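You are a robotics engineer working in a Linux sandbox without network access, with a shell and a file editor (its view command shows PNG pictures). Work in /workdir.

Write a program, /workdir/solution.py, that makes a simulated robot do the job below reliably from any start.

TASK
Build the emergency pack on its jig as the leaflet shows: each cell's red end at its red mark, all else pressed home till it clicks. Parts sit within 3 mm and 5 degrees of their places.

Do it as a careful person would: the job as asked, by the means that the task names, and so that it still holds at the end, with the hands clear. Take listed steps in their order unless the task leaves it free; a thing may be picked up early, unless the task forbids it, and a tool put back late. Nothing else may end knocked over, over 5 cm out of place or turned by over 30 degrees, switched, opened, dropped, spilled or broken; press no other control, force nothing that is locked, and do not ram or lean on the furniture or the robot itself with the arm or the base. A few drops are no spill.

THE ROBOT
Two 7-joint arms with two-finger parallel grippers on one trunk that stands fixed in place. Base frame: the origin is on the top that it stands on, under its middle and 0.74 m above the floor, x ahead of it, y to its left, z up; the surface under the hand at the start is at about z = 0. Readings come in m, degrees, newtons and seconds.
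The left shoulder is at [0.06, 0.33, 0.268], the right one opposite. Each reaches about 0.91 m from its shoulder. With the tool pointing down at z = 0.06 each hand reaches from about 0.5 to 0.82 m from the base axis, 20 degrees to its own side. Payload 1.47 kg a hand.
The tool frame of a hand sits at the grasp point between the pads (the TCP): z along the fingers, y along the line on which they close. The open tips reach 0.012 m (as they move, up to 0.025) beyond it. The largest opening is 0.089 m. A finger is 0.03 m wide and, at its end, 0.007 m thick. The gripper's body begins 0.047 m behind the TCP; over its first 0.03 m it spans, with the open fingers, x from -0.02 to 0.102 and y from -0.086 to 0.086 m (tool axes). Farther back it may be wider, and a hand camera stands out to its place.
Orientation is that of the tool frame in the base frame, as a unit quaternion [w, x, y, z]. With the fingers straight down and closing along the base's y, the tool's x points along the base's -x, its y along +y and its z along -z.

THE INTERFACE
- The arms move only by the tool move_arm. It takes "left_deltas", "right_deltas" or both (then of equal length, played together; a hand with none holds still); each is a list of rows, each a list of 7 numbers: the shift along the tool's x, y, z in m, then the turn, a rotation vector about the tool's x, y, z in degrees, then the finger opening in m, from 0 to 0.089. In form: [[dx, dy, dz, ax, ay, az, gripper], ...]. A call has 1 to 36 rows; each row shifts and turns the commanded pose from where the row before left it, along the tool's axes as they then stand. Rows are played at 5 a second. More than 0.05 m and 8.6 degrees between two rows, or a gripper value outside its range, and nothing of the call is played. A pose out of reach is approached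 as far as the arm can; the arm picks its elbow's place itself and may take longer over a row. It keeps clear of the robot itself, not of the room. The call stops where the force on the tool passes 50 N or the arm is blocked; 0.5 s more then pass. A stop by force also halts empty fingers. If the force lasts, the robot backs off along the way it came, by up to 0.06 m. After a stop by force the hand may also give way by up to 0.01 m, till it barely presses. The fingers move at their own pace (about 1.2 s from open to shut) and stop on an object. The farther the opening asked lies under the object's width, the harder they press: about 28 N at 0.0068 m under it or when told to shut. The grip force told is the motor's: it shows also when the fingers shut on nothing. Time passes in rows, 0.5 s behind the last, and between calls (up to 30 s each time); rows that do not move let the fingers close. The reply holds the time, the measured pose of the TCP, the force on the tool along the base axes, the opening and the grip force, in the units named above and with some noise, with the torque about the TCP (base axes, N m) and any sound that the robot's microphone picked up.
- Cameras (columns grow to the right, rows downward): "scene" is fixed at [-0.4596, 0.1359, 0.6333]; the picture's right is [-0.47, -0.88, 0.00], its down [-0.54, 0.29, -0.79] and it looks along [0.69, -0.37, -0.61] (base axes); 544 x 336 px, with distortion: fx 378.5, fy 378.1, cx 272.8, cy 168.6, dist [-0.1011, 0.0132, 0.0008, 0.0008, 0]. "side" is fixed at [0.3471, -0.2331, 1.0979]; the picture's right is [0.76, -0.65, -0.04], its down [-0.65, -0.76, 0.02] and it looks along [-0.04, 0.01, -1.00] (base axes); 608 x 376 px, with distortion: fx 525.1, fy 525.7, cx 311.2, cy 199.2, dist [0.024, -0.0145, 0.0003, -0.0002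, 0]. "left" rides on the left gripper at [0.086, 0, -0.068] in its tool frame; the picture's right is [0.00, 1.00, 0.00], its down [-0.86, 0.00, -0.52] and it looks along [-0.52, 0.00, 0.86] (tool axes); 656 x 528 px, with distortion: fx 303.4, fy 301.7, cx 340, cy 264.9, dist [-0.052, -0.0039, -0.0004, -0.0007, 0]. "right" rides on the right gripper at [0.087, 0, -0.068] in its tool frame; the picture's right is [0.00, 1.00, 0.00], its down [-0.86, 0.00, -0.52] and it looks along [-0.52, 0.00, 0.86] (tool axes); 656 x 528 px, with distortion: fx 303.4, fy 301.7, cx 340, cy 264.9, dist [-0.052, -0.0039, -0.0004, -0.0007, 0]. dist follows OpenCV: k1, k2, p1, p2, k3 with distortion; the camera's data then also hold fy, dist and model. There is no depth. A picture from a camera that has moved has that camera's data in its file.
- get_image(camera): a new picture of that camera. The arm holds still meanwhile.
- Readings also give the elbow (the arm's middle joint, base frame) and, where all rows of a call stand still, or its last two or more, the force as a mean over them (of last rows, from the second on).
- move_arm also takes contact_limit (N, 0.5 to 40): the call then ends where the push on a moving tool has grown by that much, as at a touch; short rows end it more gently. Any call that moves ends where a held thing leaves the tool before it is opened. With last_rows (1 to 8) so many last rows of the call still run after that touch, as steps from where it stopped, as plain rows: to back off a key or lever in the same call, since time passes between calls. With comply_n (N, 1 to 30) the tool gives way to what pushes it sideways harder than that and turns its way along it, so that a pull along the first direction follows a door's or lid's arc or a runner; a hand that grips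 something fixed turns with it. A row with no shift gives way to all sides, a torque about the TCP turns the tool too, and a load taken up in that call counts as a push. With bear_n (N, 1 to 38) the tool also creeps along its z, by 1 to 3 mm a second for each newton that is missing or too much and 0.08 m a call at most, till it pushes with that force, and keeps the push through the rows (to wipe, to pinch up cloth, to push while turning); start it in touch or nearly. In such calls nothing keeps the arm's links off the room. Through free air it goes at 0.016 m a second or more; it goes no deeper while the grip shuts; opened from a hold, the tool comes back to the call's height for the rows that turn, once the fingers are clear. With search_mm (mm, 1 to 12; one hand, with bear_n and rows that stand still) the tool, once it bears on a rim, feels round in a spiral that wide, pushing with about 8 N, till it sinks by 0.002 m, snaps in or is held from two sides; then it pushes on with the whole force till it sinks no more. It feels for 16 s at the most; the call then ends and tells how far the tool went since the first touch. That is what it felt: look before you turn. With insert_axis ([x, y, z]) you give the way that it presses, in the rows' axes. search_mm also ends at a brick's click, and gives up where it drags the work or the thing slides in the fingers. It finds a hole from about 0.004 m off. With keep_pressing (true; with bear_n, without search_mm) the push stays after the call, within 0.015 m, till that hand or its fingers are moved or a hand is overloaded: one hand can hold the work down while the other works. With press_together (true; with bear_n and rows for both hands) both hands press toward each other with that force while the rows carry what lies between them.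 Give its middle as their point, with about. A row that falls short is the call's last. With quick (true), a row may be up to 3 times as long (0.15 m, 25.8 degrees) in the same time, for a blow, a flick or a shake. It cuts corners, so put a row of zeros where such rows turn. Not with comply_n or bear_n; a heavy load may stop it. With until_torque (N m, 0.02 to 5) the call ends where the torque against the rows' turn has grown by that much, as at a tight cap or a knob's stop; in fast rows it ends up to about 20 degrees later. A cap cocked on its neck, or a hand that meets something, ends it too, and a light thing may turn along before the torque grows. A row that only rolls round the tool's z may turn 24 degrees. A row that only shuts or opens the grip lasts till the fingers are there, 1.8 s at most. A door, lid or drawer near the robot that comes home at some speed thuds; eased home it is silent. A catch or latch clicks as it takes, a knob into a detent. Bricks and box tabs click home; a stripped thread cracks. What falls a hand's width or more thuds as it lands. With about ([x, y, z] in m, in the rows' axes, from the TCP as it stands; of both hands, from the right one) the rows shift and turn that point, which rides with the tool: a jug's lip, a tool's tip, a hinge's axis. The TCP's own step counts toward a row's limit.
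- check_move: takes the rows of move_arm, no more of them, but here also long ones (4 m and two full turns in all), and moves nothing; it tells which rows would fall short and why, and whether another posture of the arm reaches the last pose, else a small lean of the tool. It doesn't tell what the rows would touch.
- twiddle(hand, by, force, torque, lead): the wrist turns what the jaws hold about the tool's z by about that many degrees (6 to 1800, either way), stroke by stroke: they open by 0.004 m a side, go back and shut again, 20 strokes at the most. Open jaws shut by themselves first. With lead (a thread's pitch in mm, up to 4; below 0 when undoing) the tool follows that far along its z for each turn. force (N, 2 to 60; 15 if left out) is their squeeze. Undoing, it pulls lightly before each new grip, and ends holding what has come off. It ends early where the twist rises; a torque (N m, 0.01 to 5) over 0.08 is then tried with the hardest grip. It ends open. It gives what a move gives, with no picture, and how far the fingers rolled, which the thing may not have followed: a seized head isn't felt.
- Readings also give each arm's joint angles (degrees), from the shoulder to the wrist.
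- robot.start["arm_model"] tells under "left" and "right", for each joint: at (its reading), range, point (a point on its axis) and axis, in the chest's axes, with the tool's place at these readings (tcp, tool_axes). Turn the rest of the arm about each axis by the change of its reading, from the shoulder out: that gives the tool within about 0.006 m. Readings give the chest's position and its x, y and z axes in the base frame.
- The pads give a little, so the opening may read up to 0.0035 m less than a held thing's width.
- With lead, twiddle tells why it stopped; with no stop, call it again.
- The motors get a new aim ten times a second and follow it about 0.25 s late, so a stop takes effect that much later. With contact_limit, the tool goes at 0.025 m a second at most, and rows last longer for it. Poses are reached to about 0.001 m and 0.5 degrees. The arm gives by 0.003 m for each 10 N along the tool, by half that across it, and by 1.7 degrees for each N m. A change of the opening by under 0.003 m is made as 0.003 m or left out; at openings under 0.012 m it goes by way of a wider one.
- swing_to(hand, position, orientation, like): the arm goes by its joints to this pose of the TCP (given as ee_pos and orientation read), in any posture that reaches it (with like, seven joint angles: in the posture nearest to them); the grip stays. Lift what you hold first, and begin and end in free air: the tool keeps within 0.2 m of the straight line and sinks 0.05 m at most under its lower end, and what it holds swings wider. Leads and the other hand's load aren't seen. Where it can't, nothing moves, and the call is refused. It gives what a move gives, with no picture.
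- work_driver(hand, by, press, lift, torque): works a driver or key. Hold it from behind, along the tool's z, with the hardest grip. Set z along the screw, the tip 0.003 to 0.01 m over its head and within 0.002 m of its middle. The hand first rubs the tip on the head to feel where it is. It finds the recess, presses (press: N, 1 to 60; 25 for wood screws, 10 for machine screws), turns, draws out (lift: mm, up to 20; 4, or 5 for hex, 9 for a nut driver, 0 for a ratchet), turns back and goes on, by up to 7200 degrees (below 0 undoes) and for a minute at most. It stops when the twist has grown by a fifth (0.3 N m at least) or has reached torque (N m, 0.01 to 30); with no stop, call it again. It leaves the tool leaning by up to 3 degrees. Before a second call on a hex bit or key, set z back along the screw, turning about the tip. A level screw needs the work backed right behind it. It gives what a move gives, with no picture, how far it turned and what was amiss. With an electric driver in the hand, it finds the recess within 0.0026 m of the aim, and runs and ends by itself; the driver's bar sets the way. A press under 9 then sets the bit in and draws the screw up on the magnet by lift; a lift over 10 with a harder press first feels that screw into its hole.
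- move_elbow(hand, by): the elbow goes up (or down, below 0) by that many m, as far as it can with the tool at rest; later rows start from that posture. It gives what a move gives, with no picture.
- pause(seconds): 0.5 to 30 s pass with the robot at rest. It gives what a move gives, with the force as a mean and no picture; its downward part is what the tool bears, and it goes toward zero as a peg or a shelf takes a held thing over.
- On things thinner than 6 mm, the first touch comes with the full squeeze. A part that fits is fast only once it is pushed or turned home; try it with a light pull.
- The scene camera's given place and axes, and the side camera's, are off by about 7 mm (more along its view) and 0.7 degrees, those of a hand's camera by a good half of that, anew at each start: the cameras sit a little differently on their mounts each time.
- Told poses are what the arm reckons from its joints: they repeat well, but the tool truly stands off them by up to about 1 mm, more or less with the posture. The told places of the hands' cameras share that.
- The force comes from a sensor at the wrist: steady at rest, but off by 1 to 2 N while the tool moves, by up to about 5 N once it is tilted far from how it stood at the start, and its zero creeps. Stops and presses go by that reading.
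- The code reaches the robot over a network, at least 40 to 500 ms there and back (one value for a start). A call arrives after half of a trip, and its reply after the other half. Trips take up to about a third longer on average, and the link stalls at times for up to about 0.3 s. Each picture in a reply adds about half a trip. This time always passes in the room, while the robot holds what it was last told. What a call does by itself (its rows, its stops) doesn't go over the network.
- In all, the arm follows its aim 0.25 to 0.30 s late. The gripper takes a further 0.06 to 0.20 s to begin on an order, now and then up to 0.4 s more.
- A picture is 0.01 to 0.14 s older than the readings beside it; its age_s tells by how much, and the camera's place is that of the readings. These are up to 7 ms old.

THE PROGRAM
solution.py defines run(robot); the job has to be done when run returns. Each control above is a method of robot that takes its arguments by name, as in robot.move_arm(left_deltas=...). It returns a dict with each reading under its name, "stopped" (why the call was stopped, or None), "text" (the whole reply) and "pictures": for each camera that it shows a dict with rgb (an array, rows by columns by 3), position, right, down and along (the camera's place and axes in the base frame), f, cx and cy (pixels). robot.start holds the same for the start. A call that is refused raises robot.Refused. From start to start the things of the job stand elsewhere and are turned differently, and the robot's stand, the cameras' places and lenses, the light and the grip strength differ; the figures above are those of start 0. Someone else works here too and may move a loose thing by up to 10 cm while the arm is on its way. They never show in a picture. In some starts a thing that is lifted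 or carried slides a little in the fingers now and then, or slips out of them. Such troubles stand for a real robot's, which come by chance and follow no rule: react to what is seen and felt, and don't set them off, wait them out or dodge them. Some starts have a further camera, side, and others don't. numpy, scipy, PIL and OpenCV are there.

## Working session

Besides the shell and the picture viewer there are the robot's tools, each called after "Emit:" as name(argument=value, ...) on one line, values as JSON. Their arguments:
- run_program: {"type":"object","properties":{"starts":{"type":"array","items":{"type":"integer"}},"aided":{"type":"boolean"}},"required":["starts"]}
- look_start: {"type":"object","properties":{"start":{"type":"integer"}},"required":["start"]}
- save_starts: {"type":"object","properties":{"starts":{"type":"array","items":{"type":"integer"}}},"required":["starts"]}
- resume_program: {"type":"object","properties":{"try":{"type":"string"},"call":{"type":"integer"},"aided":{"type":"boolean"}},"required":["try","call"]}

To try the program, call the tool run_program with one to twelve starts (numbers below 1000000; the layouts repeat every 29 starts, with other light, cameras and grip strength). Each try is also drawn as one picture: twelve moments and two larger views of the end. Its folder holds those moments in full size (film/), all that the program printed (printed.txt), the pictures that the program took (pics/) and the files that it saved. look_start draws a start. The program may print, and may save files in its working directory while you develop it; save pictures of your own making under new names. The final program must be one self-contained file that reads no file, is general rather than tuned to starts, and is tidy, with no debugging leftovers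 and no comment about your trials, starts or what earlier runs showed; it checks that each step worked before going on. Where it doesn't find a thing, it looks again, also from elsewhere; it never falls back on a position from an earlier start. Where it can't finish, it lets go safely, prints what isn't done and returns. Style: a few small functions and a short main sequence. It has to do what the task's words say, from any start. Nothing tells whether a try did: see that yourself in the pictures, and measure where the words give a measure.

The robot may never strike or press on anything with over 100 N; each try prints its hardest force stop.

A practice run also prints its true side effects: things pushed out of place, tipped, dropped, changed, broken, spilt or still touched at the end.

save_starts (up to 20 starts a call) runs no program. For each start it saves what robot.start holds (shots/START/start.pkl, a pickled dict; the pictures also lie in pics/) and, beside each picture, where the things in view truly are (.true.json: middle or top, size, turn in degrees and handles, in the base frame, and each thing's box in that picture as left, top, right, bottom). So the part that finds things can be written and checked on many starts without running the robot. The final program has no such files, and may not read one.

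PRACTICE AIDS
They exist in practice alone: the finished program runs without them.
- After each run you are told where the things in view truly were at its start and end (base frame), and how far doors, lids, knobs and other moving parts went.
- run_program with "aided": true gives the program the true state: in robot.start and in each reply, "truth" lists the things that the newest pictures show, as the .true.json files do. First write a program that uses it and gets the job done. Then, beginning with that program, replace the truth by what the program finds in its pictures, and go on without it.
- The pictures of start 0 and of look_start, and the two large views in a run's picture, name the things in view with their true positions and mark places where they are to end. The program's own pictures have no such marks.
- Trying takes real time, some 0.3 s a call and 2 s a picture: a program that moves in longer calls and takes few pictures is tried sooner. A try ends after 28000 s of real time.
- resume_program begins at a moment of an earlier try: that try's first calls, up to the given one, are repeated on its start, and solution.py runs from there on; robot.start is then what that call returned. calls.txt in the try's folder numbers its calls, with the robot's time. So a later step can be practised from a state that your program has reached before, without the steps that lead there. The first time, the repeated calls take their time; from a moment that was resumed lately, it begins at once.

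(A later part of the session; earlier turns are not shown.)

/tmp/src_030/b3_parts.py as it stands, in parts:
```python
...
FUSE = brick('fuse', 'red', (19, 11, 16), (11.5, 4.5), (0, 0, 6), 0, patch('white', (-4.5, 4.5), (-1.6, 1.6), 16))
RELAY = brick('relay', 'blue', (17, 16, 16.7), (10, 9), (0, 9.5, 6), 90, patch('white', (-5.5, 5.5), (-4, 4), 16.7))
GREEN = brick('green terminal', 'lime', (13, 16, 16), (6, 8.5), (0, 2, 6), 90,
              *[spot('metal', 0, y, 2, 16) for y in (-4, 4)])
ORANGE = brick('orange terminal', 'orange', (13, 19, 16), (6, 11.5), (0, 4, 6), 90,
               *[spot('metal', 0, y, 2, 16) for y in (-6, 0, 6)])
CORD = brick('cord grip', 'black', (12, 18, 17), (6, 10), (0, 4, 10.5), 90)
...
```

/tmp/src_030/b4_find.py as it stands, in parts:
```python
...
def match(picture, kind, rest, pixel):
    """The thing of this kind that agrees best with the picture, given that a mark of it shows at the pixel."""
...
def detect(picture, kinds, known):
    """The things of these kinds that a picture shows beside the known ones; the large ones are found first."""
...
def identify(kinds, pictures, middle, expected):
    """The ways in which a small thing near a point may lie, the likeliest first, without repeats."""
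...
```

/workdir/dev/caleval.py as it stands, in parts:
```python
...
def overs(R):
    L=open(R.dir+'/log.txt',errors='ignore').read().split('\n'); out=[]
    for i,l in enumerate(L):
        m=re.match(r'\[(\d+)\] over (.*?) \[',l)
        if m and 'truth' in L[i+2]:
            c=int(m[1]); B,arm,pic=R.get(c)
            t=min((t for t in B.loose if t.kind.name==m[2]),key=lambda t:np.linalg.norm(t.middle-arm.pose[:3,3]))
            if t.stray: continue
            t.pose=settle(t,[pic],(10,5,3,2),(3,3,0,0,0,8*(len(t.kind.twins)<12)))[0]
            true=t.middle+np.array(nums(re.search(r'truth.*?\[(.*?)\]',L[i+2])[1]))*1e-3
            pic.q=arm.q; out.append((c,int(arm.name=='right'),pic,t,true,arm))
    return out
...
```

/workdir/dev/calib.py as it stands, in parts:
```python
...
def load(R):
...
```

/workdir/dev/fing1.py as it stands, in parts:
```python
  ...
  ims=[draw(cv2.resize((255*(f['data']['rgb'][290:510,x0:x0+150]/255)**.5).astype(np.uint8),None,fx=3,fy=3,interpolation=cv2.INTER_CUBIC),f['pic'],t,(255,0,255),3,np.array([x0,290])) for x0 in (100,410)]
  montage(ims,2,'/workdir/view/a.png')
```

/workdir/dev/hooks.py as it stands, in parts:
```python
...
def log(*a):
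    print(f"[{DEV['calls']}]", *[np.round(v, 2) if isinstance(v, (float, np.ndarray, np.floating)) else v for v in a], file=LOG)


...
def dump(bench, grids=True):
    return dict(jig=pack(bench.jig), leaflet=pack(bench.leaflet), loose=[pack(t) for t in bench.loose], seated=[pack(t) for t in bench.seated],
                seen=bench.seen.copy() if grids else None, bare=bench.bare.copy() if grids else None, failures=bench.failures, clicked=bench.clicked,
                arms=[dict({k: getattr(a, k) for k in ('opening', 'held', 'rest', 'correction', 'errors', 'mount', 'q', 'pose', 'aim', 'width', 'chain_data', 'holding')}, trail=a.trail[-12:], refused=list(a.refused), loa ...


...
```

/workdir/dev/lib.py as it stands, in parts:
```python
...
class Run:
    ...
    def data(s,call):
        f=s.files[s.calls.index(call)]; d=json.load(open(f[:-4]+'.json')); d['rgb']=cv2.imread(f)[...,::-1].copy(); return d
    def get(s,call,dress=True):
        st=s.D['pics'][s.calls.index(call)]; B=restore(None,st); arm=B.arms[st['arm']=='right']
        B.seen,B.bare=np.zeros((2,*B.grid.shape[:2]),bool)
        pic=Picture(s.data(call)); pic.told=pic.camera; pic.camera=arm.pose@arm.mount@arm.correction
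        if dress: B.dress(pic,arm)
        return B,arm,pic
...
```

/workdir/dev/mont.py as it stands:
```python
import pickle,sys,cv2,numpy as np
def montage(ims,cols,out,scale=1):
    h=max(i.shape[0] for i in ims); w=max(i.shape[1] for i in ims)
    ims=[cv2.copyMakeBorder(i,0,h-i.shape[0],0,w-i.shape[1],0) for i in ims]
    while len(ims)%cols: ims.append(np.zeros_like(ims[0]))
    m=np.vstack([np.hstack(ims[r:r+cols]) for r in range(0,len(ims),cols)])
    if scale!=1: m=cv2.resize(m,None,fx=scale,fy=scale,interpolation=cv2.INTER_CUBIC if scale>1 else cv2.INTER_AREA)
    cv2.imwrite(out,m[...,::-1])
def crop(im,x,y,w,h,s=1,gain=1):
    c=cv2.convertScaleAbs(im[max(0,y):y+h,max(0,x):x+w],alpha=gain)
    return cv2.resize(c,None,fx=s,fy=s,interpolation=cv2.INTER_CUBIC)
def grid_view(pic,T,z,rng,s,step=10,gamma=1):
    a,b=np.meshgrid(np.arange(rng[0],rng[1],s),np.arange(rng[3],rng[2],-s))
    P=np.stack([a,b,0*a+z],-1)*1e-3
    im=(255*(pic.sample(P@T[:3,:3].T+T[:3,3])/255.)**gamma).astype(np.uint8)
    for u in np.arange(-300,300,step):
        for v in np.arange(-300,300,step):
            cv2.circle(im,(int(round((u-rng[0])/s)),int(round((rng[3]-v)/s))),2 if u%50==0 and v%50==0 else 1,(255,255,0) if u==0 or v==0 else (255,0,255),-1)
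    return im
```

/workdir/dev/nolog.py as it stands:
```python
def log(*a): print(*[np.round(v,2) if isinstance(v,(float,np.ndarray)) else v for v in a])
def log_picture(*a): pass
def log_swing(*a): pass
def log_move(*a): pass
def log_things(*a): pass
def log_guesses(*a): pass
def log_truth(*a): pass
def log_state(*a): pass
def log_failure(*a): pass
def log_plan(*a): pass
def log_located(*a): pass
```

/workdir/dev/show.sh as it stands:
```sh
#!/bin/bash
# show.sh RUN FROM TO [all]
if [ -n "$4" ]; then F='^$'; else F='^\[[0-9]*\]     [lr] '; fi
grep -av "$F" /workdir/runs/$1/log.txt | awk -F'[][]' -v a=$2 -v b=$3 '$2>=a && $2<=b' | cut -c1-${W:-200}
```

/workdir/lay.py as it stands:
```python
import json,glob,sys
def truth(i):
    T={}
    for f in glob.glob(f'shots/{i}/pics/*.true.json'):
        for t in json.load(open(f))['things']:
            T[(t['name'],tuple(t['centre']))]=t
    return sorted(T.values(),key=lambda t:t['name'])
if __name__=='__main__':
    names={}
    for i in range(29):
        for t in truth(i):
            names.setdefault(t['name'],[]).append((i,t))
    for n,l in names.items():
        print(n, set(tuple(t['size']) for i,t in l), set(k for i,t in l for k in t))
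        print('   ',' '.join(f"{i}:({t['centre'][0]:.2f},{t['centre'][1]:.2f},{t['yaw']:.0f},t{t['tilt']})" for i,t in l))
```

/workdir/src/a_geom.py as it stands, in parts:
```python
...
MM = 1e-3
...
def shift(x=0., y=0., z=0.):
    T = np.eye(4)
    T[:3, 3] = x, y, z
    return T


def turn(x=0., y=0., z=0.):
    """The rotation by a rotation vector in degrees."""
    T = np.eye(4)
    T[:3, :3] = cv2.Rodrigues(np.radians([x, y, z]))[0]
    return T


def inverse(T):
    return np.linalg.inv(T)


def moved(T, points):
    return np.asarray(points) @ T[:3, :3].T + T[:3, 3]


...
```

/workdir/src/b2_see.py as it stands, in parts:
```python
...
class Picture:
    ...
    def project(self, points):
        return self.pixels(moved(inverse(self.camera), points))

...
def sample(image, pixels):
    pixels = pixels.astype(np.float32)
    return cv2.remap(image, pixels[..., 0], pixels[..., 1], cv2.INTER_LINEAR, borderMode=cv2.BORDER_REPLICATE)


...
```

```bash
cd /workdir; W=170 dev/show.sh 031_start20 303 362 all | head -90;  W=170 dev/show.sh 031_start20 363 706 | grep -v -E 'stray|things|parent|aim|guess' | head -130
```

```text
[303]     l 1 [ 4.43  0.4  11.18]  z 53.25 e [-0.6 -0.2 -0.3] F [-0.2  0.2  0.1] w 30.4 0.0 
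[303] truth cord grip [-0.03 -1.67 -0.  ] yaw -106.0 73.16 tilt 90
[304]     l 6 [ 6.21 -0.   23.18] {'contact_limit': 6} z 28.64 e [0.2 0.  0.1] F [-0.1  0.1 -0.1] w 30.4 0.0 
[305]     l 1 [0. 0. 0.]  z 29.04 e [-0.  -0.3 -0.2] F [0.1 0.4 0. ] w 17.9 27.7 
[306]     l 3 [ -9.32   0.   -34.77]  z 64.25 e [ 0.3 -0.4  0.5] F [-0.1  0.4 -0.1] w 17.9 28.3 
[306] REFUSED it found no way there; nothing moved [ 64.8  38.3  -0.4  94.2  16.8  37.5 125.3] [ 91.49  33.53  -9.53 116.76  43.72 -36.6  -17.86]
[310]     l 9 [-29.53  -0.57  14.52] {'contact_limit': 6} z 30.9 e [-0.2 -0.4 -0.3] F [ 0.4  0.6 -0.3] w 17.9 27.8 
[311]     l 8 [-4.49 -0.02  2.19] {'contact_limit': 4} z 29.6 e [ 3.1 -0.3 -2.1] F [0.2 0.8 0.6] w 17.9 27.7 stopped in row 8 (left hand): touch
[312]     l 1 [0. 0. 0.]  z 29.5 e [-0.1 -0.   0. ] F [ 0.1  0.6 -0.1] w 27.6 0.1 
[313]     l 3 [ 32.3    0.05 -15.9 ]  z 65.21 e [-0.4 -0.1 -0.1] F [0.2 0.6 0. ] w 27.6 0.0 
[314]     l 3 [ 31.21   0.05 -15.36] {'contact_limit': 15} z 100.12 e [-0.2 -0.7 -0.1] F [ 0.4  0.8 -0.1] w 27.6 0.1 
[315]     l 1 [0. 0. 0.]  z 99.92 e [-0.4 -0.6  0. ] F [ 0.4  0.9 -0.1] w 88.9 0.0 
[318] things cord(295,-312,0.98)
[318] guess cord:1.55/1/0 cord:1.47/-1/37 cord:1.33/0/37 cord:1.21/0/-142
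[321] guess cord:1.42/1/0 cord:1.28/-1/37 cord:1.07/0/38 cord:0.93/-1/128
[323] guess cord:1.47/1/0 cord:1.33/-1/37 cord:1.21/0/-143 cord:1.14/0/39
[323] plan cord grip seat left 0.0 at [ 294.91 -311.89    8.5 ] pitch -0.0 
[325]     l 1 [0. 0. 0.]  z 84.23 e [ 0.4  0.2 -0. ] F [ 0.   0.6 -0.2] w 24.4 0.0 
[327] over cord grip [1.28 0.82] 0.59 [0.78]
[328]     l 1 [ 1.63 -0.56 11.9 ]  z 58.7 e [0.5 0.3 0.2] F [-0.2  0.   0. ] w 24.4 0.0 
[328] truth cord grip [ 1.55 -3.26  1.5 ] yaw 127.0 127.95 tilt 169
[329]     l 7 [ 0.  0. 24.] {'contact_limit': 6} z 34.5 e [ 0.  -0.5  0.4] F [0.1 0.4 0.1] w 24.4 0.1 
[330]     l 1 [0. 0. 0.]  z 34.7 e [ 0.  -0.5  0.2] F [0.1 0.5 0.3] w 12.0 27.4 
[331]     l 3 [ -0.  -0. -36.]  z 70.7 e [ 0.5 -0.4  0.2] F [-0.1  0.1 -0.5] w 12.0 27.5 
[334] hold [-0.27 -0.35 -0.25] [ 0.   -0.   -0.07] 0.55
[334] parent [ 0.02 -0.29 -0.56 -0.   -0.08  0.06  0.    0.    0.    0.    0.    0.  ] 0.95
[335]     l 1 [0.31 0.25 0.92]  z 81.27 e [-0.7 -0.7 -0.7] F [ 0.2  0.2 -0.3] w 12.0 28.0 
[336]     l 6 [ 0.04  0.02 23.4 ] {'contact_limit': 5} z 57.46 e [-0.2  0.1 -0.3] F [-0.4  0.5 -0.2] w 12.0 27.9 
[336] aim [-0.19  0.05 -9.72] [-0.03 -0.02  0.34]
[337]     l 7 [0.01 0.01 6.2 ] {'contact_limit': 3} z 55.76 e [-0.2 -0.1 -4.8] F [0.2 0.5 0.1] w 12.0 27.8 stopped in row 5 (left hand): touch
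[337] touch [-0.19 -0.09 -8.02]
[338]     l 8 [0.  0.  0.4] {'bear_n': 9} z 55.76 e [-0.4  1.4 -0.4] F [-0.6  1.6 10.2] w 12.0 28.3 
[338] press 9 [-0.61  1.33 -8.02] [-0.03 -0.02 -0.28]
[339]     l 8 [0.  0.  0.4] {'bear_n': 2} z 55.86 e [ 0.6 -1.7 -0.5] F [ 0.  -0.8  2.3] w 12.0 28.4 
[340]     l 4 [0. 0. 0.] {'bear_n': 9, 'search_mm': 4} z 55.67 e [ 0.6 -0.1  0.2] F [-2.4  0.1  9.4] w 12.0 27.5 the left tool went since the first touch: [0.0003, 0.0007
[340] search [ 0.52 -0.51 -7.92] [-0.22 -0.47  1.32]
[341]     l 1 [-0.52  0.52  0.01]  z 55.66 e [ 0.3 -0.2  0. ] F [-3.5  0.9 10. ] w 12.0 27.8 
[342]     l 1 [ -0.03  -0.01 -15.  ]  z 64.86 e [ 2.7 -1.4  5.8] F [0.2 0.8 0.3] w 12.0 27.9 
[344] hold [-0.23 -0.11 -0.14] [-0.    0.   -0.01] 0.63
[344] parent [-0.06 -0.5  -0.66  0.02 -0.08  0.07  0.    0.    0.    0.    0.    0.  ] 0.95
[345]     l 1 [ 0.02 -0.07  0.94]  z 80.57 e [-0.2  0.1 -0.3] F [ 0.2  0.3 -0.1] w 12.0 28.4 
[346]     l 6 [ 0.03  0.02 23.4 ] {'contact_limit': 5} z 56.26 e [-0.4  0.5  0.6] F [0.4 0.5 0. ] w 12.0 27.1 
[346] aim [-0.38  0.52 -8.78] [-0.01  0.22  0.09]
[347]     l 7 [0.01 0.01 6.2 ] {'contact_limit': 3} z 55.56 e [-0.6  0.5 -4.9] F [0.  0.7 0.1] w 12.0 27.6 stopped in row 4 (left hand): touch
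[347] touch [-0.59  0.45 -8.08]
[348]     l 8 [-0.   0.   0.4] {'bear_n': 9} z 55.36 e [-0.2  0.9 -0.2] F [-0.4  1.6 10. ] w 12.0 28.0 
[348] press 9 [-0.8   1.37 -7.88] [-0.02 -0.04  0.09]
[349]     l 8 [0.  0.  0.4] {'bear_n': 2} z 55.46 e [ 1.  -1.6 -0.5] F [ 0.3 -0.4  2.4] w 12.0 28.3 
[350]     l 4 [0. 0. 0.] {'bear_n': 9, 'search_mm': 4} z 55.27 e [ 0.4 -1.4  0.2] F [ 2.1 -0.6  6.9] w 12.0 28.2 the left tool went since the first touch: [-0.0007, 0.001
[350] search [ 0.61 -1.6  -7.78] [-0.24 -0.13 -0.02]
[351]     l 1 [-0.36  0.93  0.  ]  z 55.27 e [ 0.4 -0.9  0. ] F [1.3 0.4 7.2] w 12.0 27.9 
[352]     l 2 [ -0.02  -0.01 -15.  ]  z 66.67 e [ 0.  -2.6  3.6] F [ 0.1  0.3 -0.3] w 12.0 27.8 
[354] hold [-0.1  -0.08  0.  ] [-0.   -0.   -0.01] 0.61
[354] parent [-0.1  -0.67 -0.38  0.   -0.06  0.05  0.    0.    0.    0.    0.    0.  ] 0.97
[355]     l 1 [-0.21 -0.14  0.47]  z 80.77 e [-0.4  0.5 -0.2] F [ 0.1  0.3 -0.3] w 12.0 28.3 
[356]     l 6 [ 0.04  0.03 23.4 ] {'contact_limit': 5} z 57.06 e [-0.4  0.1  0.1] F [ 0.4  0.1 -0.1] w 12.0 28.0 
[356] aim [-0.38  0.05 -9.26] [ 0.1  -0.09 -0.05]
[357]     l 7 [0.01 0.01 6.2 ] {'contact_limit': 3} z 55.26 e [-0.2  0.1 -4.3] F [0.2 0.2 0.6] w 12.0 27.7 stopped in row 4 (left hand): touch
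[357] touch [-0.23  0.05 -7.46]
[358]     l 8 [0.  0.  0.4] {'bear_n': 9} z 55.36 e [-0.7  0.8 -0.5] F [0.1 1.  8.3] w 12.0 27.8 
[358] press 9 [-0.94  0.9  -7.56] [-0.15 -0.07 -0.05]
[359]     l 8 [ 0.  -0.   0.4] {'bear_n': 2} z 55.46 e [ 0.9 -1.6 -0.5] F [ 0.  -0.6  2.8] w 12.0 28.0 
[360]     l 4 [0. 0. 0.] {'bear_n': 9, 'search_mm': 4} z 55.07 e [-0.8 -2.1  0.4] F [-0.4 -1.   8.5] w 12.0 27.4 the left tool went since the first touch: [-0.002, 0.0013
[360] search [-0.87 -2.85 -7.25] [-0.21 -0.22  0.31]
[361]     l 1 [0.29 0.96 0.  ]  z 55.07 e [-0.4 -0.7  0. ] F [-1.4 -0.1  9.2] w 12.0 28.3 
[362]     l 1 [ -0.03  -0.02 -15.  ]  z 64.97 e [ 1.4 -1.8  5.1] F [-0.2  0.3 -0.6] w 12.0 27.7 
[362] FAILURE 1 the cord grip did not go into its seat
[376] plan cord grip seat left 0.49 at [ 295.72 -311.65    8.5 ] pitch -0.0 
[380] over cord grip [0.67 0.67] 0.65 [0.86]
[381] truth cord grip [0.89 0.92 0.5 ] yaw 127.0 127.34 tilt 180
[387] hold [ 0.09 -0.21  0.12] [ 0.   -0.   -0.02] 0.62
[390] touch [ 0.62 -0.2  -7.51]
[391] press 9 [ 1.05 -1.05 -7.22] [ 0.42 -0.13  0.2 ]
[393] search [ 0.34  0.36 -7.22] [0.08 0.1  0.97]
[397] hold [-0.06 -0.07 -0.06] [-0.   -0.   -0.01] 0.61
[400] touch [-0.24 -0.17 -7.36]
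[401] press 9 [ 0.25 -0.95 -7.26] [ 0.4  -0.04 -0.09]
[403] search [-1.94 -0.16 -7.26] [0.31 0.17 0.89]
[407] hold [-0.02  0.02 -0.03] [-0.    0.    0.02] 0.63
[410] touch [ 0.3  -0.26 -7.37]
[411] press 9 [ 0.86 -1.11 -7.17] [0.34 0.09 0.07]
[413] search [-0.76 -0.05 -7.07] [ 0.38 -0.01  0.8 ]
[415] FAILURE 2 the cord grip did not go into its seat
[430] plan cord grip seat left 0.18 at [ 295.88 -311.67    8.5 ] pitch -0.0 
[434] over cord grip [1.37 0.56] 0.56 [0.82]
[435] truth cord grip [-0.35 -0.62  0.5 ] yaw 127.0 -53.27 tilt 180
[441] hold [-0.28  0.23 -0.3 ] [0.   0.   0.03] 0.55
[444] touch [-0.23  0.13 -7.63]
[445] press 9 [ 0.12 -0.79 -7.63] [ 0.2  -0.04 -0.07]
[447] search [-0.02  0.48 -7.53] [ 0.2  -0.04  1.16]
[451] hold [-0.03  0.1  -0.02] [-0.    0.    0.03] 0.61
[454] touch [ 0.26 -0.46 -7.17]
[455] press 9 [ 0.55 -1.17 -7.17] [ 0.15 -0.18 -0.12]
[457] search [-0.44 -0.61 -7.18] [-0.09  0.09  1.01]
[461] hold [-0.06  0.01 -0.07] [-0.  0.  0.] 0.6
[464] touch [ 0.19 -0.61 -7.16]
[465] press 9 [ 0.48 -1.03 -7.16] [ 0.27 -0.15  0.08]
[467] search [-1.15  0.3  -7.17] [-0.06  0.33  0.84]
[469] FAILURE 3 the cord grip did not go into its seat
[486] located cord grip [ 295.01 -310.66    8.03] from seat [-163.17  121.78    2.49] [177.68 -13.45   7.84] 0.94 False
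[486] truth cord grip [-0.01 -0.34  0.97] yaw 127.0 126.43 tilt 180
[495] plan cord grip tip left 2.36 at [ 295.28 -310.7     8.5 ] pitch -15.0 [342.47 151.61  11.94]
[500] over cord grip [1.43 0.48] 0.55 [0.9]
[501] truth cord grip [-1.44 -1.13  0.5 ] yaw 127.0 127.7 tilt 180
[505] FAILURE 4 the cord grip slipped out of the fingers
[513] located cord grip [239.67  89.7    8.48] from seat [ 152.35 -118.32   -5.11] [82.75 48.67 44.15] 0.63 False
[513] truth cord grip [-0.67  0.3   0.52] yaw -164.0 -165.57 tilt 90
[518] plan cord grip tip left 2.45 at [190.22 -10.05   6.  ] pitch -15.0 [ 224.01 -200.68    1.01]
[522] over cord grip [0.64 0.21] 0.5 [1.03]
[523] truth cord grip [-0.64 -0.39 -0.  ] yaw -10.0 -8.93 tilt 90
[537] plan cord grip seat left 0.56 at [ 222.74 -199.19    8.5 ] pitch -0.0 
[541] over cord grip [0.12 2.41] 0.61 [0.79]
[542] truth cord grip [ 0.36 -0.73  0.5 ] yaw 157.0 -23.49 tilt 0
[548] hold [0.02 0.11 0.16] [0.   0.   0.03] 0.79
[551] touch [-0.02  0.16 -6.25]
[552] press 9 [ 0.34 -0.35 -1.25] [ 0.52  0.1  -0.09]
[563] top touch [ 0.16 -0.33 -2.2 ]
[564] press 12 [ 0.65 -1.1  -1.6 ] [0.35 0.41 0.16]
[565] press 20 [ 0.8  -0.96 -0.5 ] [ 0.53 -0.01  0.16]
[566] top height 0.5
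[569] STATE 7 cord grip t 1024.4 cpu 44.1
[572] plan cord grip tip right 1.03 at [239.07  89.99   9.  ] pitch -15.0 [323.23 179.35   1.58]
[579] over cord grip [1.05 0.31] 0.49 [0.81]
[580] truth cord grip [-0.01 -1.05 -0.  ] yaw -164.0 -164.0 tilt 90
[600] plan cord grip seat right 0.0 at [323.88 180.75   8.5 ] pitch -0.0 
[604] over cord grip [0.85 0.04] 0.5 [0.84]
[605] truth cord grip [-0.31 -0.48  0.5 ] yaw 139.0 -41.86 tilt 180
[610] hold [-0.17  0.17 -0.21] [0.   0.   0.01] 0.65
[613] touch [ 0.04  0.05 -7.03]
[614] press 9 [ 1.1  -0.16 -7.13] [0.04 0.27 0.11]
[616] search [-1.3   0.26 -6.82] [ 0.02  0.63 -0.4 ]
[620] hold [-0.21  0.03 -0.31] [0.   0.   0.01] 0.84
[623] touch [-0.1   0.24 -6.85]
[624] press 9 [ 0.96  0.03 -6.66] [0.08 0.18 0.1 ]
[626] search [ 0.75  0.8  -6.36] [ 0.23  0.12 -0.41]
[630] hold [-0.21  0.01 -0.3 ] [ 0.   -0.    0.01] 0.87
[633] touch [ 0.16  0.18 -6.77]
[634] press 9 [ 1.29  0.19 -6.78] [0.02 0.03 0.23]
[636] search [-1.32  0.53 -6.36] [ 0.15  0.33 -0.39]
[638] FAILURE 5 the cord grip did not go into its seat
[640] SWING right [-0.67  0.24  0.8  -0.21 -0.67  0.04  0.38] stopped (right hand): the held thing left the tool; the commanded pose is now the measured one
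[640] FAILURE 6 the cord grip slipped out of the fingers
[648] located cord grip [337.88 169.16   5.22] from seat [-154.81  224.47   -8.82] [-126.04   -2.56 -126.66] 1.02 False
[648] truth cord grip [ 0.12 -0.16  0.78] yaw 138.0 94.9 tilt 90
[656] plan cord grip tip right 1.17 at [337.6 169.4   6. ] pitch -15.0 [351.55 278.28   1.01]
[660] over cord grip [0.39 0.18] 0.63 [0.83]
[661] truth cord grip [ 0.66 -0.69 -0.  ] yaw 138.0 136.83 tilt 90
[678] plan cord grip seat right 0.23 at [350.67 277.67   8.5 ] pitch -0.0 
[684] over cord grip [0.99 1.03] 0.5 [0.92]
[685] truth cord grip [-0.35  0.04  0.5 ] yaw -127.0 -126.75 tilt 0
[691] hold [ 0.18 -0.1   0.3 ] [-0.    0.   -0.03] 0.64
[694] touch [-0.07  0.02 -3.09]
[700] top touch [ 0.5  -0.04 -2.15]
[701] press 12 [ 1.27 -0.11 -1.75] [ 0.22 -0.26 -0.16]
[702] press 20 [ 1.2  -0.18 -0.65] [ 0.01 -0.35 -0.01]
[703] top height 0.65
[706] STATE 8 cell t 1274.3 cpu 51.69
```

```bash
cd /workdir; grep -a guess runs/031_start20/log.txt | grep cord; ./r <<'E'
from lib import *
import re
R=Run(31,20); ims=[]
calls=[int(re.match(r'\[(\d+)',l)[1]) for l in open(R.dir+'/log.txt') if 'guess cord' in l]
for c in calls:
    B,arm,pic=R.get(c); T=detect(pic,[CORD],[B.jig,*B.seated]); 
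    if not T: continue
    t=min(T,key=lambda t:t.distance); p=pic.project(t.middle).astype(int); raw=R.data(c)['rgb']
    im=cv2.resize(np.clip(raw[max(0,p[1]-50):p[1]+50,max(0,p[0]-50):p[0]+50].astype(float)*4,0,255).astype(np.uint8),(250,250),interpolation=cv2.INTER_CUBIC); cv2.putText(im,str(c),(2,15),0,.6,(255,0,0),2); ims.append(im)
montage(ims,6,'/workdir/view/a.png')
E
```

```text
[275] guess cord:1.87/0/148 cord:1.83/0/-32 cord:1.63/0/58 cord:1.62/0/-122
[277] guess cord:1.89/0/147 cord:1.86/0/-33 cord:1.62/0/-121 cord:1.60/0/59
[279] guess cord:1.89/0/148 cord:1.86/0/-32 cord:1.63/0/-122 cord:1.62/0/58
[298] guess cord:1.57/0/76 cord:1.40/0/-104 cord:1.24/0/-16 cord:1.16/0/74
[318] guess cord:1.55/1/0 cord:1.47/-1/37 cord:1.33/0/37 cord:1.21/0/-142
[321] guess cord:1.42/1/0 cord:1.28/-1/37 cord:1.07/0/38 cord:0.93/-1/128
[323] guess cord:1.47/1/0 cord:1.33/-1/37 cord:1.21/0/-143 cord:1.14/0/39
[371] guess cord:1.58/1/0 cord:1.49/-1/38 cord:1.42/0/-141 cord:1.37/0/39
[374] guess cord:1.45/1/0 cord:1.34/-1/40 cord:1.14/0/38 cord:1.11/-1/130
[376] guess cord:1.44/1/0 cord:1.35/-1/37 cord:1.20/0/38 cord:1.07/-1/128
[425] guess cord:1.62/1/0 cord:1.52/-1/-145 cord:1.35/0/35 cord:1.33/0/-145
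[428] guess cord:1.48/1/0 cord:1.38/-1/-144 cord:1.09/0/33 cord:0.97/-1/-83
[430] guess cord:1.49/1/0 cord:1.36/-1/-144 cord:1.29/0/-144 cord:1.10/0/36
[489] guess cord:1.55/-1/38 cord:1.46/1/0 cord:1.42/0/-143 cord:1.40/0/37
[493] guess cord:1.55/-1/37 cord:1.45/1/0 cord:1.16/0/-143 cord:1.09/0/37
[495] guess cord:1.58/-1/37 cord:1.48/1/0 cord:1.26/0/-143 cord:1.22/0/37
[515] guess cord:1.31/0/-9 cord:1.23/0/-100 cord:1.18/0/171 cord:1.13/0/-99
[518] guess cord:1.29/0/-9 cord:0.98/0/171 cord:0.98/0/171 cord:0.96/0/-98
[537] guess cord:1.62/1/0 cord:1.38/0/70 cord:1.36/0/-110 cord:1.20/0/-112
[572] guess cord:1.46/0/106 cord:1.26/0/-74 cord:1.25/1/0 cord:1.06/0/135
[595] guess cord:1.65/1/0 cord:1.52/-1/-132 cord:1.47/0/139 cord:1.36/0/-131
[598] guess cord:1.61/1/0 cord:1.49/-1/-132 cord:1.19/0/49 cord:1.19/0/-131
[600] guess cord:1.58/1/0 cord:1.48/-1/-132 cord:1.26/0/48 cord:1.17/0/-132
[650] guess cord:1.52/0/48 cord:1.48/0/137 cord:1.40/0/-43 cord:1.39/0/-132
[653] guess cord:1.54/0/137 cord:1.45/0/-43 cord:1.37/0/-133 cord:1.11/0/47
[656] guess cord:1.54/0/137 cord:1.31/0/-135 cord:1.27/0/-43 cord:1.04/0/-130
[675] guess cord:1.54/1/0 cord:1.46/0/-36 cord:1.37/0/144 cord:1.34/0/-38
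[678] guess cord:1.51/1/0 cord:1.15/0/145 cord:1.06/0/-129 cord:1.03/0/141
```

View /workdir/view/a.png

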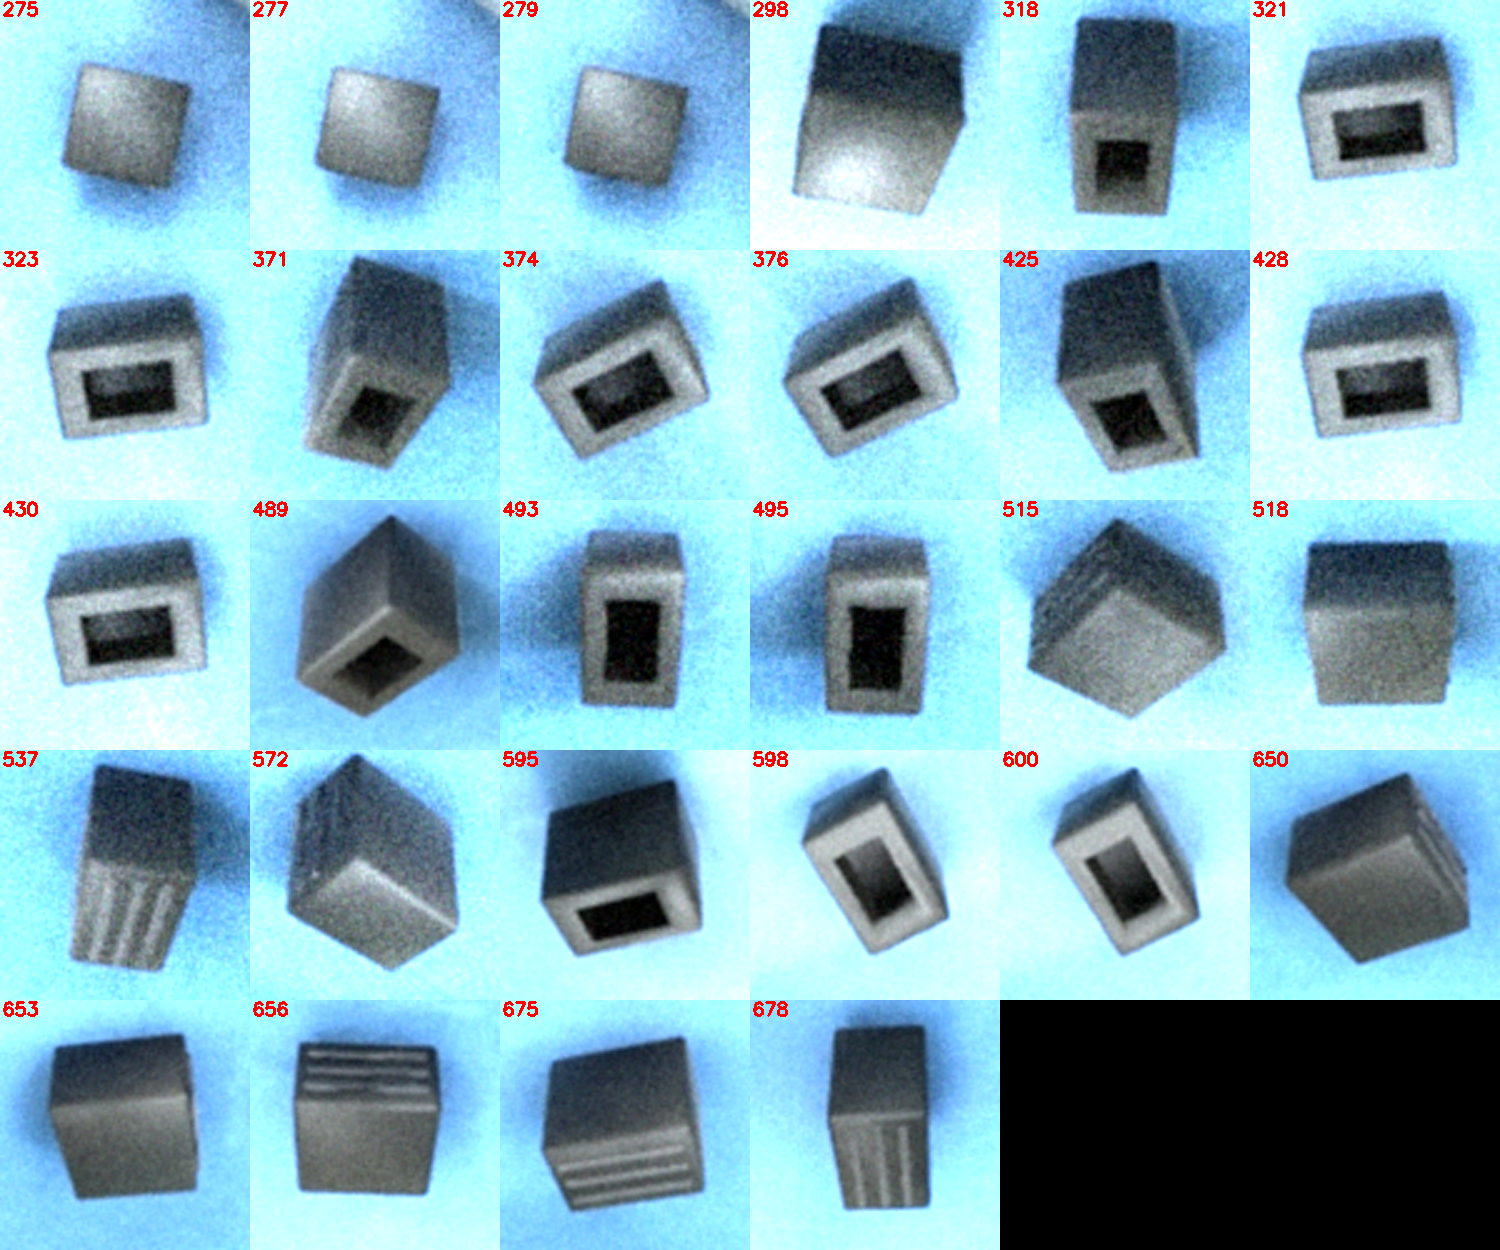

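```bash
cd /workdir; cat > dev/sockdata.py <<'E'
from lib import *
import re
out=[]
for d in sorted(glob.glob('/workdir/runs/0*'))[int(sys.argv[1])::2]:
    r,st=os.path.basename(d).split('_start')
    try: R=Run(r,st)
    except Exception: continue
    for l in open(R.dir+'/log.txt',errors='ignore'):
        m=re.match(r'\[(\d+)\] guess cord:',l)
        if not m: continue
        c=int(m[1])
        try: B,arm,pic=R.get(c)
        except Exception as e: continue
        T=detect(pic,[CORD],[B.jig,*B.seated])
        if not T: continue
        t=min(T,key=lambda t:np.linalg.norm(pic.project(t.middle)-(340,210))); t.sure=False
        G=identify([CORD],[pic],t.middle,t)
        out.append((r,st,c,[(g.pose,g.score) for g in G[:6]]))
pickle.dump(out,open(f'/tmp/sock{sys.argv[1]}.pkl','wb')); print(len(out))
E
export PYTHONPATH=$PYTHONPATH:/workdir/dev; export OMP_NUM_THREADS=1; (python3 dev/sockdata.py 0 & python3 dev/sockdata.py 1; wait)
./r <<'E'
from lib import *
D=pickle.load(open('/tmp/sock0.pkl','rb'))+pickle.load(open('/tmp/sock1.pkl','rb')); rows=[]; last=None
for r,st,c,G in D:
    if last!=(r,st): R=Run(r,st); last=(r,st)
    B,arm,pic=R.get(c,False); P=G[0][0]
    for pose in (P,P@shift(z=.017)@turn(x=180)):
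        s=moved(inverse(pose),pic.eye); f=-s[2]/np.linalg.norm(s)
        if f>.15:
            g=np.stack(np.meshgrid(np.linspace(-8,8,48),np.linspace(-11,11,66),[0]),-1)[:,:,0]*MM
            im=sample(pic.rgb,pic.project(moved(pose,g)))
            grid = np.array([(x, y, 0) for x in (-1, -.5, 0, .5, 1) for y in (-1, -.5, 0, .5, 1)])
            hole, face = np.multiply((*CORD.socket, 0), MM / 2), CORD.shape.size / 2
            points = np.stack([grid * hole * .6, grid / np.maximum(abs(grid).max(1), .1)[:, None] * (hole + face) / 2])
            inner, rim = sample(pic.rgb, pic.project(moved(pose,points))).max(2).astype(float)
            rows.append((np.percentile(inner, 75) / (np.percentile(rim, 40) + 1),f,im,abs(pose[2,2])>.5,(r,st,c),pose))
pickle.dump(rows,open('/tmp/sockrows.pkl','wb'))
rows=sorted([r for r in rows if not r[3]],key=lambda r:r[0]); ims=[]
for ratio,f,im,up,key,pose in rows:
    k=90/np.median(im[10:-10,8:-8]); im=np.pad(np.clip(im*k,0,255).astype(np.uint8),((24,0),(0,8),(0,0))); cv2.putText(im,'%.2f'%ratio,(0,10),0,.4,(255,255,0)); cv2.putText(im,'%.2f'%f,(0,21),0,.4,(255,80,80) if key[:2]==('031','20') else (255,255,255)); ims.append(im)
print(len(ims)); montage(ims,24,'/workdir/view/a.png')
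E
```

```text
79
128
106
```

View /workdir/view/a.png

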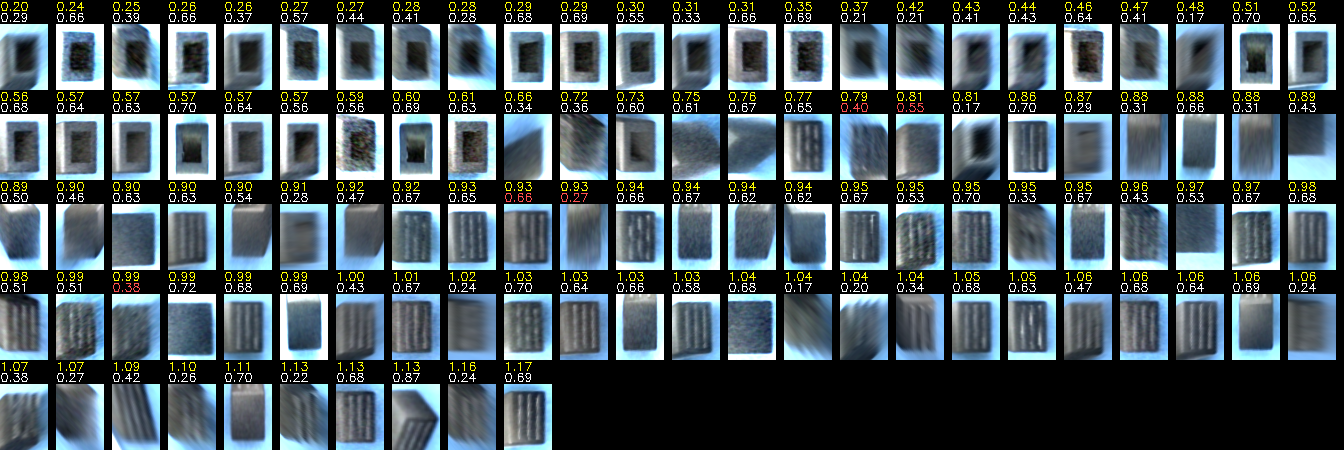

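```bash
cd /workdir; cat > dev/sockdata.py <<'E'
from lib import *
import re
out=[]; K={'cord':CORD,'fuse':FUSE,'rela':RELAY,'gree':GREEN,'oran':ORANGE}
for d in sorted(glob.glob('/workdir/runs/0*'))[int(sys.argv[1])::2]:
    r,st=os.path.basename(d).split('_start')
    try: R=Run(r,st)
    except Exception: continue
    for l in open(R.dir+'/log.txt',errors='ignore'):
        m=re.match(r'\[(\d+)\] guess (\w+):',l)
        if not m or m[2] not in K: continue
        c=int(m[1]); k=K[m[2]]
        try: B,arm,pic=R.get(c)
        except Exception as e: continue
        T=detect(pic,[k],[B.jig,*B.seated])
        if not T: continue
        t=min(T,key=lambda t:np.linalg.norm(pic.project(t.middle)-(340,210))); t.sure=False
        P=identify([k],[pic],t.middle,t)[0].pose
        for pose in (P,P@shift(z=k.shape.size[2])@turn(x=180)):
            s=moved(inverse(pose),pic.eye); f=-s[2]/np.linalg.norm(s)
            if f>.15:
                g=np.stack(np.meshgrid(np.linspace(-11,11,67),np.linspace(-11,11,67),[0]),-1)[:,:,0]*MM
                out.append((m[2],f,sample(pic.rgb,pic.project(moved(pose,g))),abs(pose[2,2])>.5,(r,st,c)))
pickle.dump(out,open(f'/tmp/sock{sys.argv[1]}.pkl','wb')); print(len(out))
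E
export PYTHONPATH=$PYTHONPATH:/workdir/dev; export OMP_NUM_THREADS=1; (python3 dev/sockdata.py 0 & python3 dev/sockdata.py 1; wait)
cat > dev/sockview.py <<'E'
from lib import *
K={'cord':CORD,'fuse':FUSE,'rela':RELAY,'gree':GREEN,'oran':ORANGE}
D=pickle.load(open('/tmp/sock0.pkl','rb'))+pickle.load(open('/tmp/sock1.pkl','rb')); ims=[]
def stat(k,im):
    sides=np.array([moved(turn(z=a),[(1,y,0) for y in np.linspace(-.7,.7,7)]) for a in (0,90,180,270)])
    hole, face = np.multiply((*k.socket, 0), MM / 2), k.shape.size / 2
    inner,rim=(sample(im,(sides*s)[...,:2]/MM*3+33).max(2).mean(1) for s in (.55*hole,(hole+face)/2))
    return inner.mean()/np.sort(rim)[:2].mean()
for n,k in K.items():
    rows=sorted([(stat(k,d[2]),*d[1:]) for d in D if d[0]==n],key=lambda r:r[0])
    print(n,' '.join('%.0f%s'%(100*r[0],'^' if r[3] else '') for r in rows if r[0]<.97), '...',sum(r[0]>=.97 for r in rows))
    i=np.searchsorted([r[0] for r in rows],.8)
    for ratio,f,im,up,key in rows[max(0,i-10):][:20]:
        g=120/np.median(im[22:-22,22:-22].max(2)); im=np.pad(np.clip(im*g,0,255).astype(np.uint8),((24,0),(0,3),(0,0))); cv2.putText(im,'%.2f'%ratio,(0,10),0,.4,(255,255,0)); cv2.putText(im,'%.2f'%f,(0,21),0,.4,(255,255,255)); ims.append(im)
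montage(ims,20,'/workdir/view/a.png')
E
python3 dev/sockview.py
```

```text
205
241
cord 5^ 7^ 16^ 17 19 22^ 22^ 24 24^ 24 25 25^ 25^ 25 25^ 26^ 26 26 26^ 26^ 27^ 27^ 27 27 28 28^ 28 28 30^ 31 32 33^ 33 39 39 39 40 41 41 43 44 44 47 49 50 50 51 52 54 56 58 69 79 82 84 89^ 90^ 91 91^ 91 92^ 92 92 93 93 93^ 94 94 94^ 94 94 94 94 95 95^ 95 95 95 95 96 96 96 97 ... 86
fuse 36^ 51 55 63 64 69 70 73 74 75 75 76 76 79 80 83 84 84 84 88 90 90 91 91 93 96 ... 39
rela 55 55 84 ... 46
gree 34^ 34^ 47^ 55 55 57 57 58 58 64 65 67 67 69 71 72 72 73 76 76 77 78 78 80 87 88^ 91^ 93^ 94^ 94^ 95^ 95^ 96 96 ... 39
oran 29^ 32^ 33^ 34^ 40^ 42^ 47^ 62 69 71 73 73 74 74 74 75 75 76 78 78 83 87 88 89 93 ... 65
```

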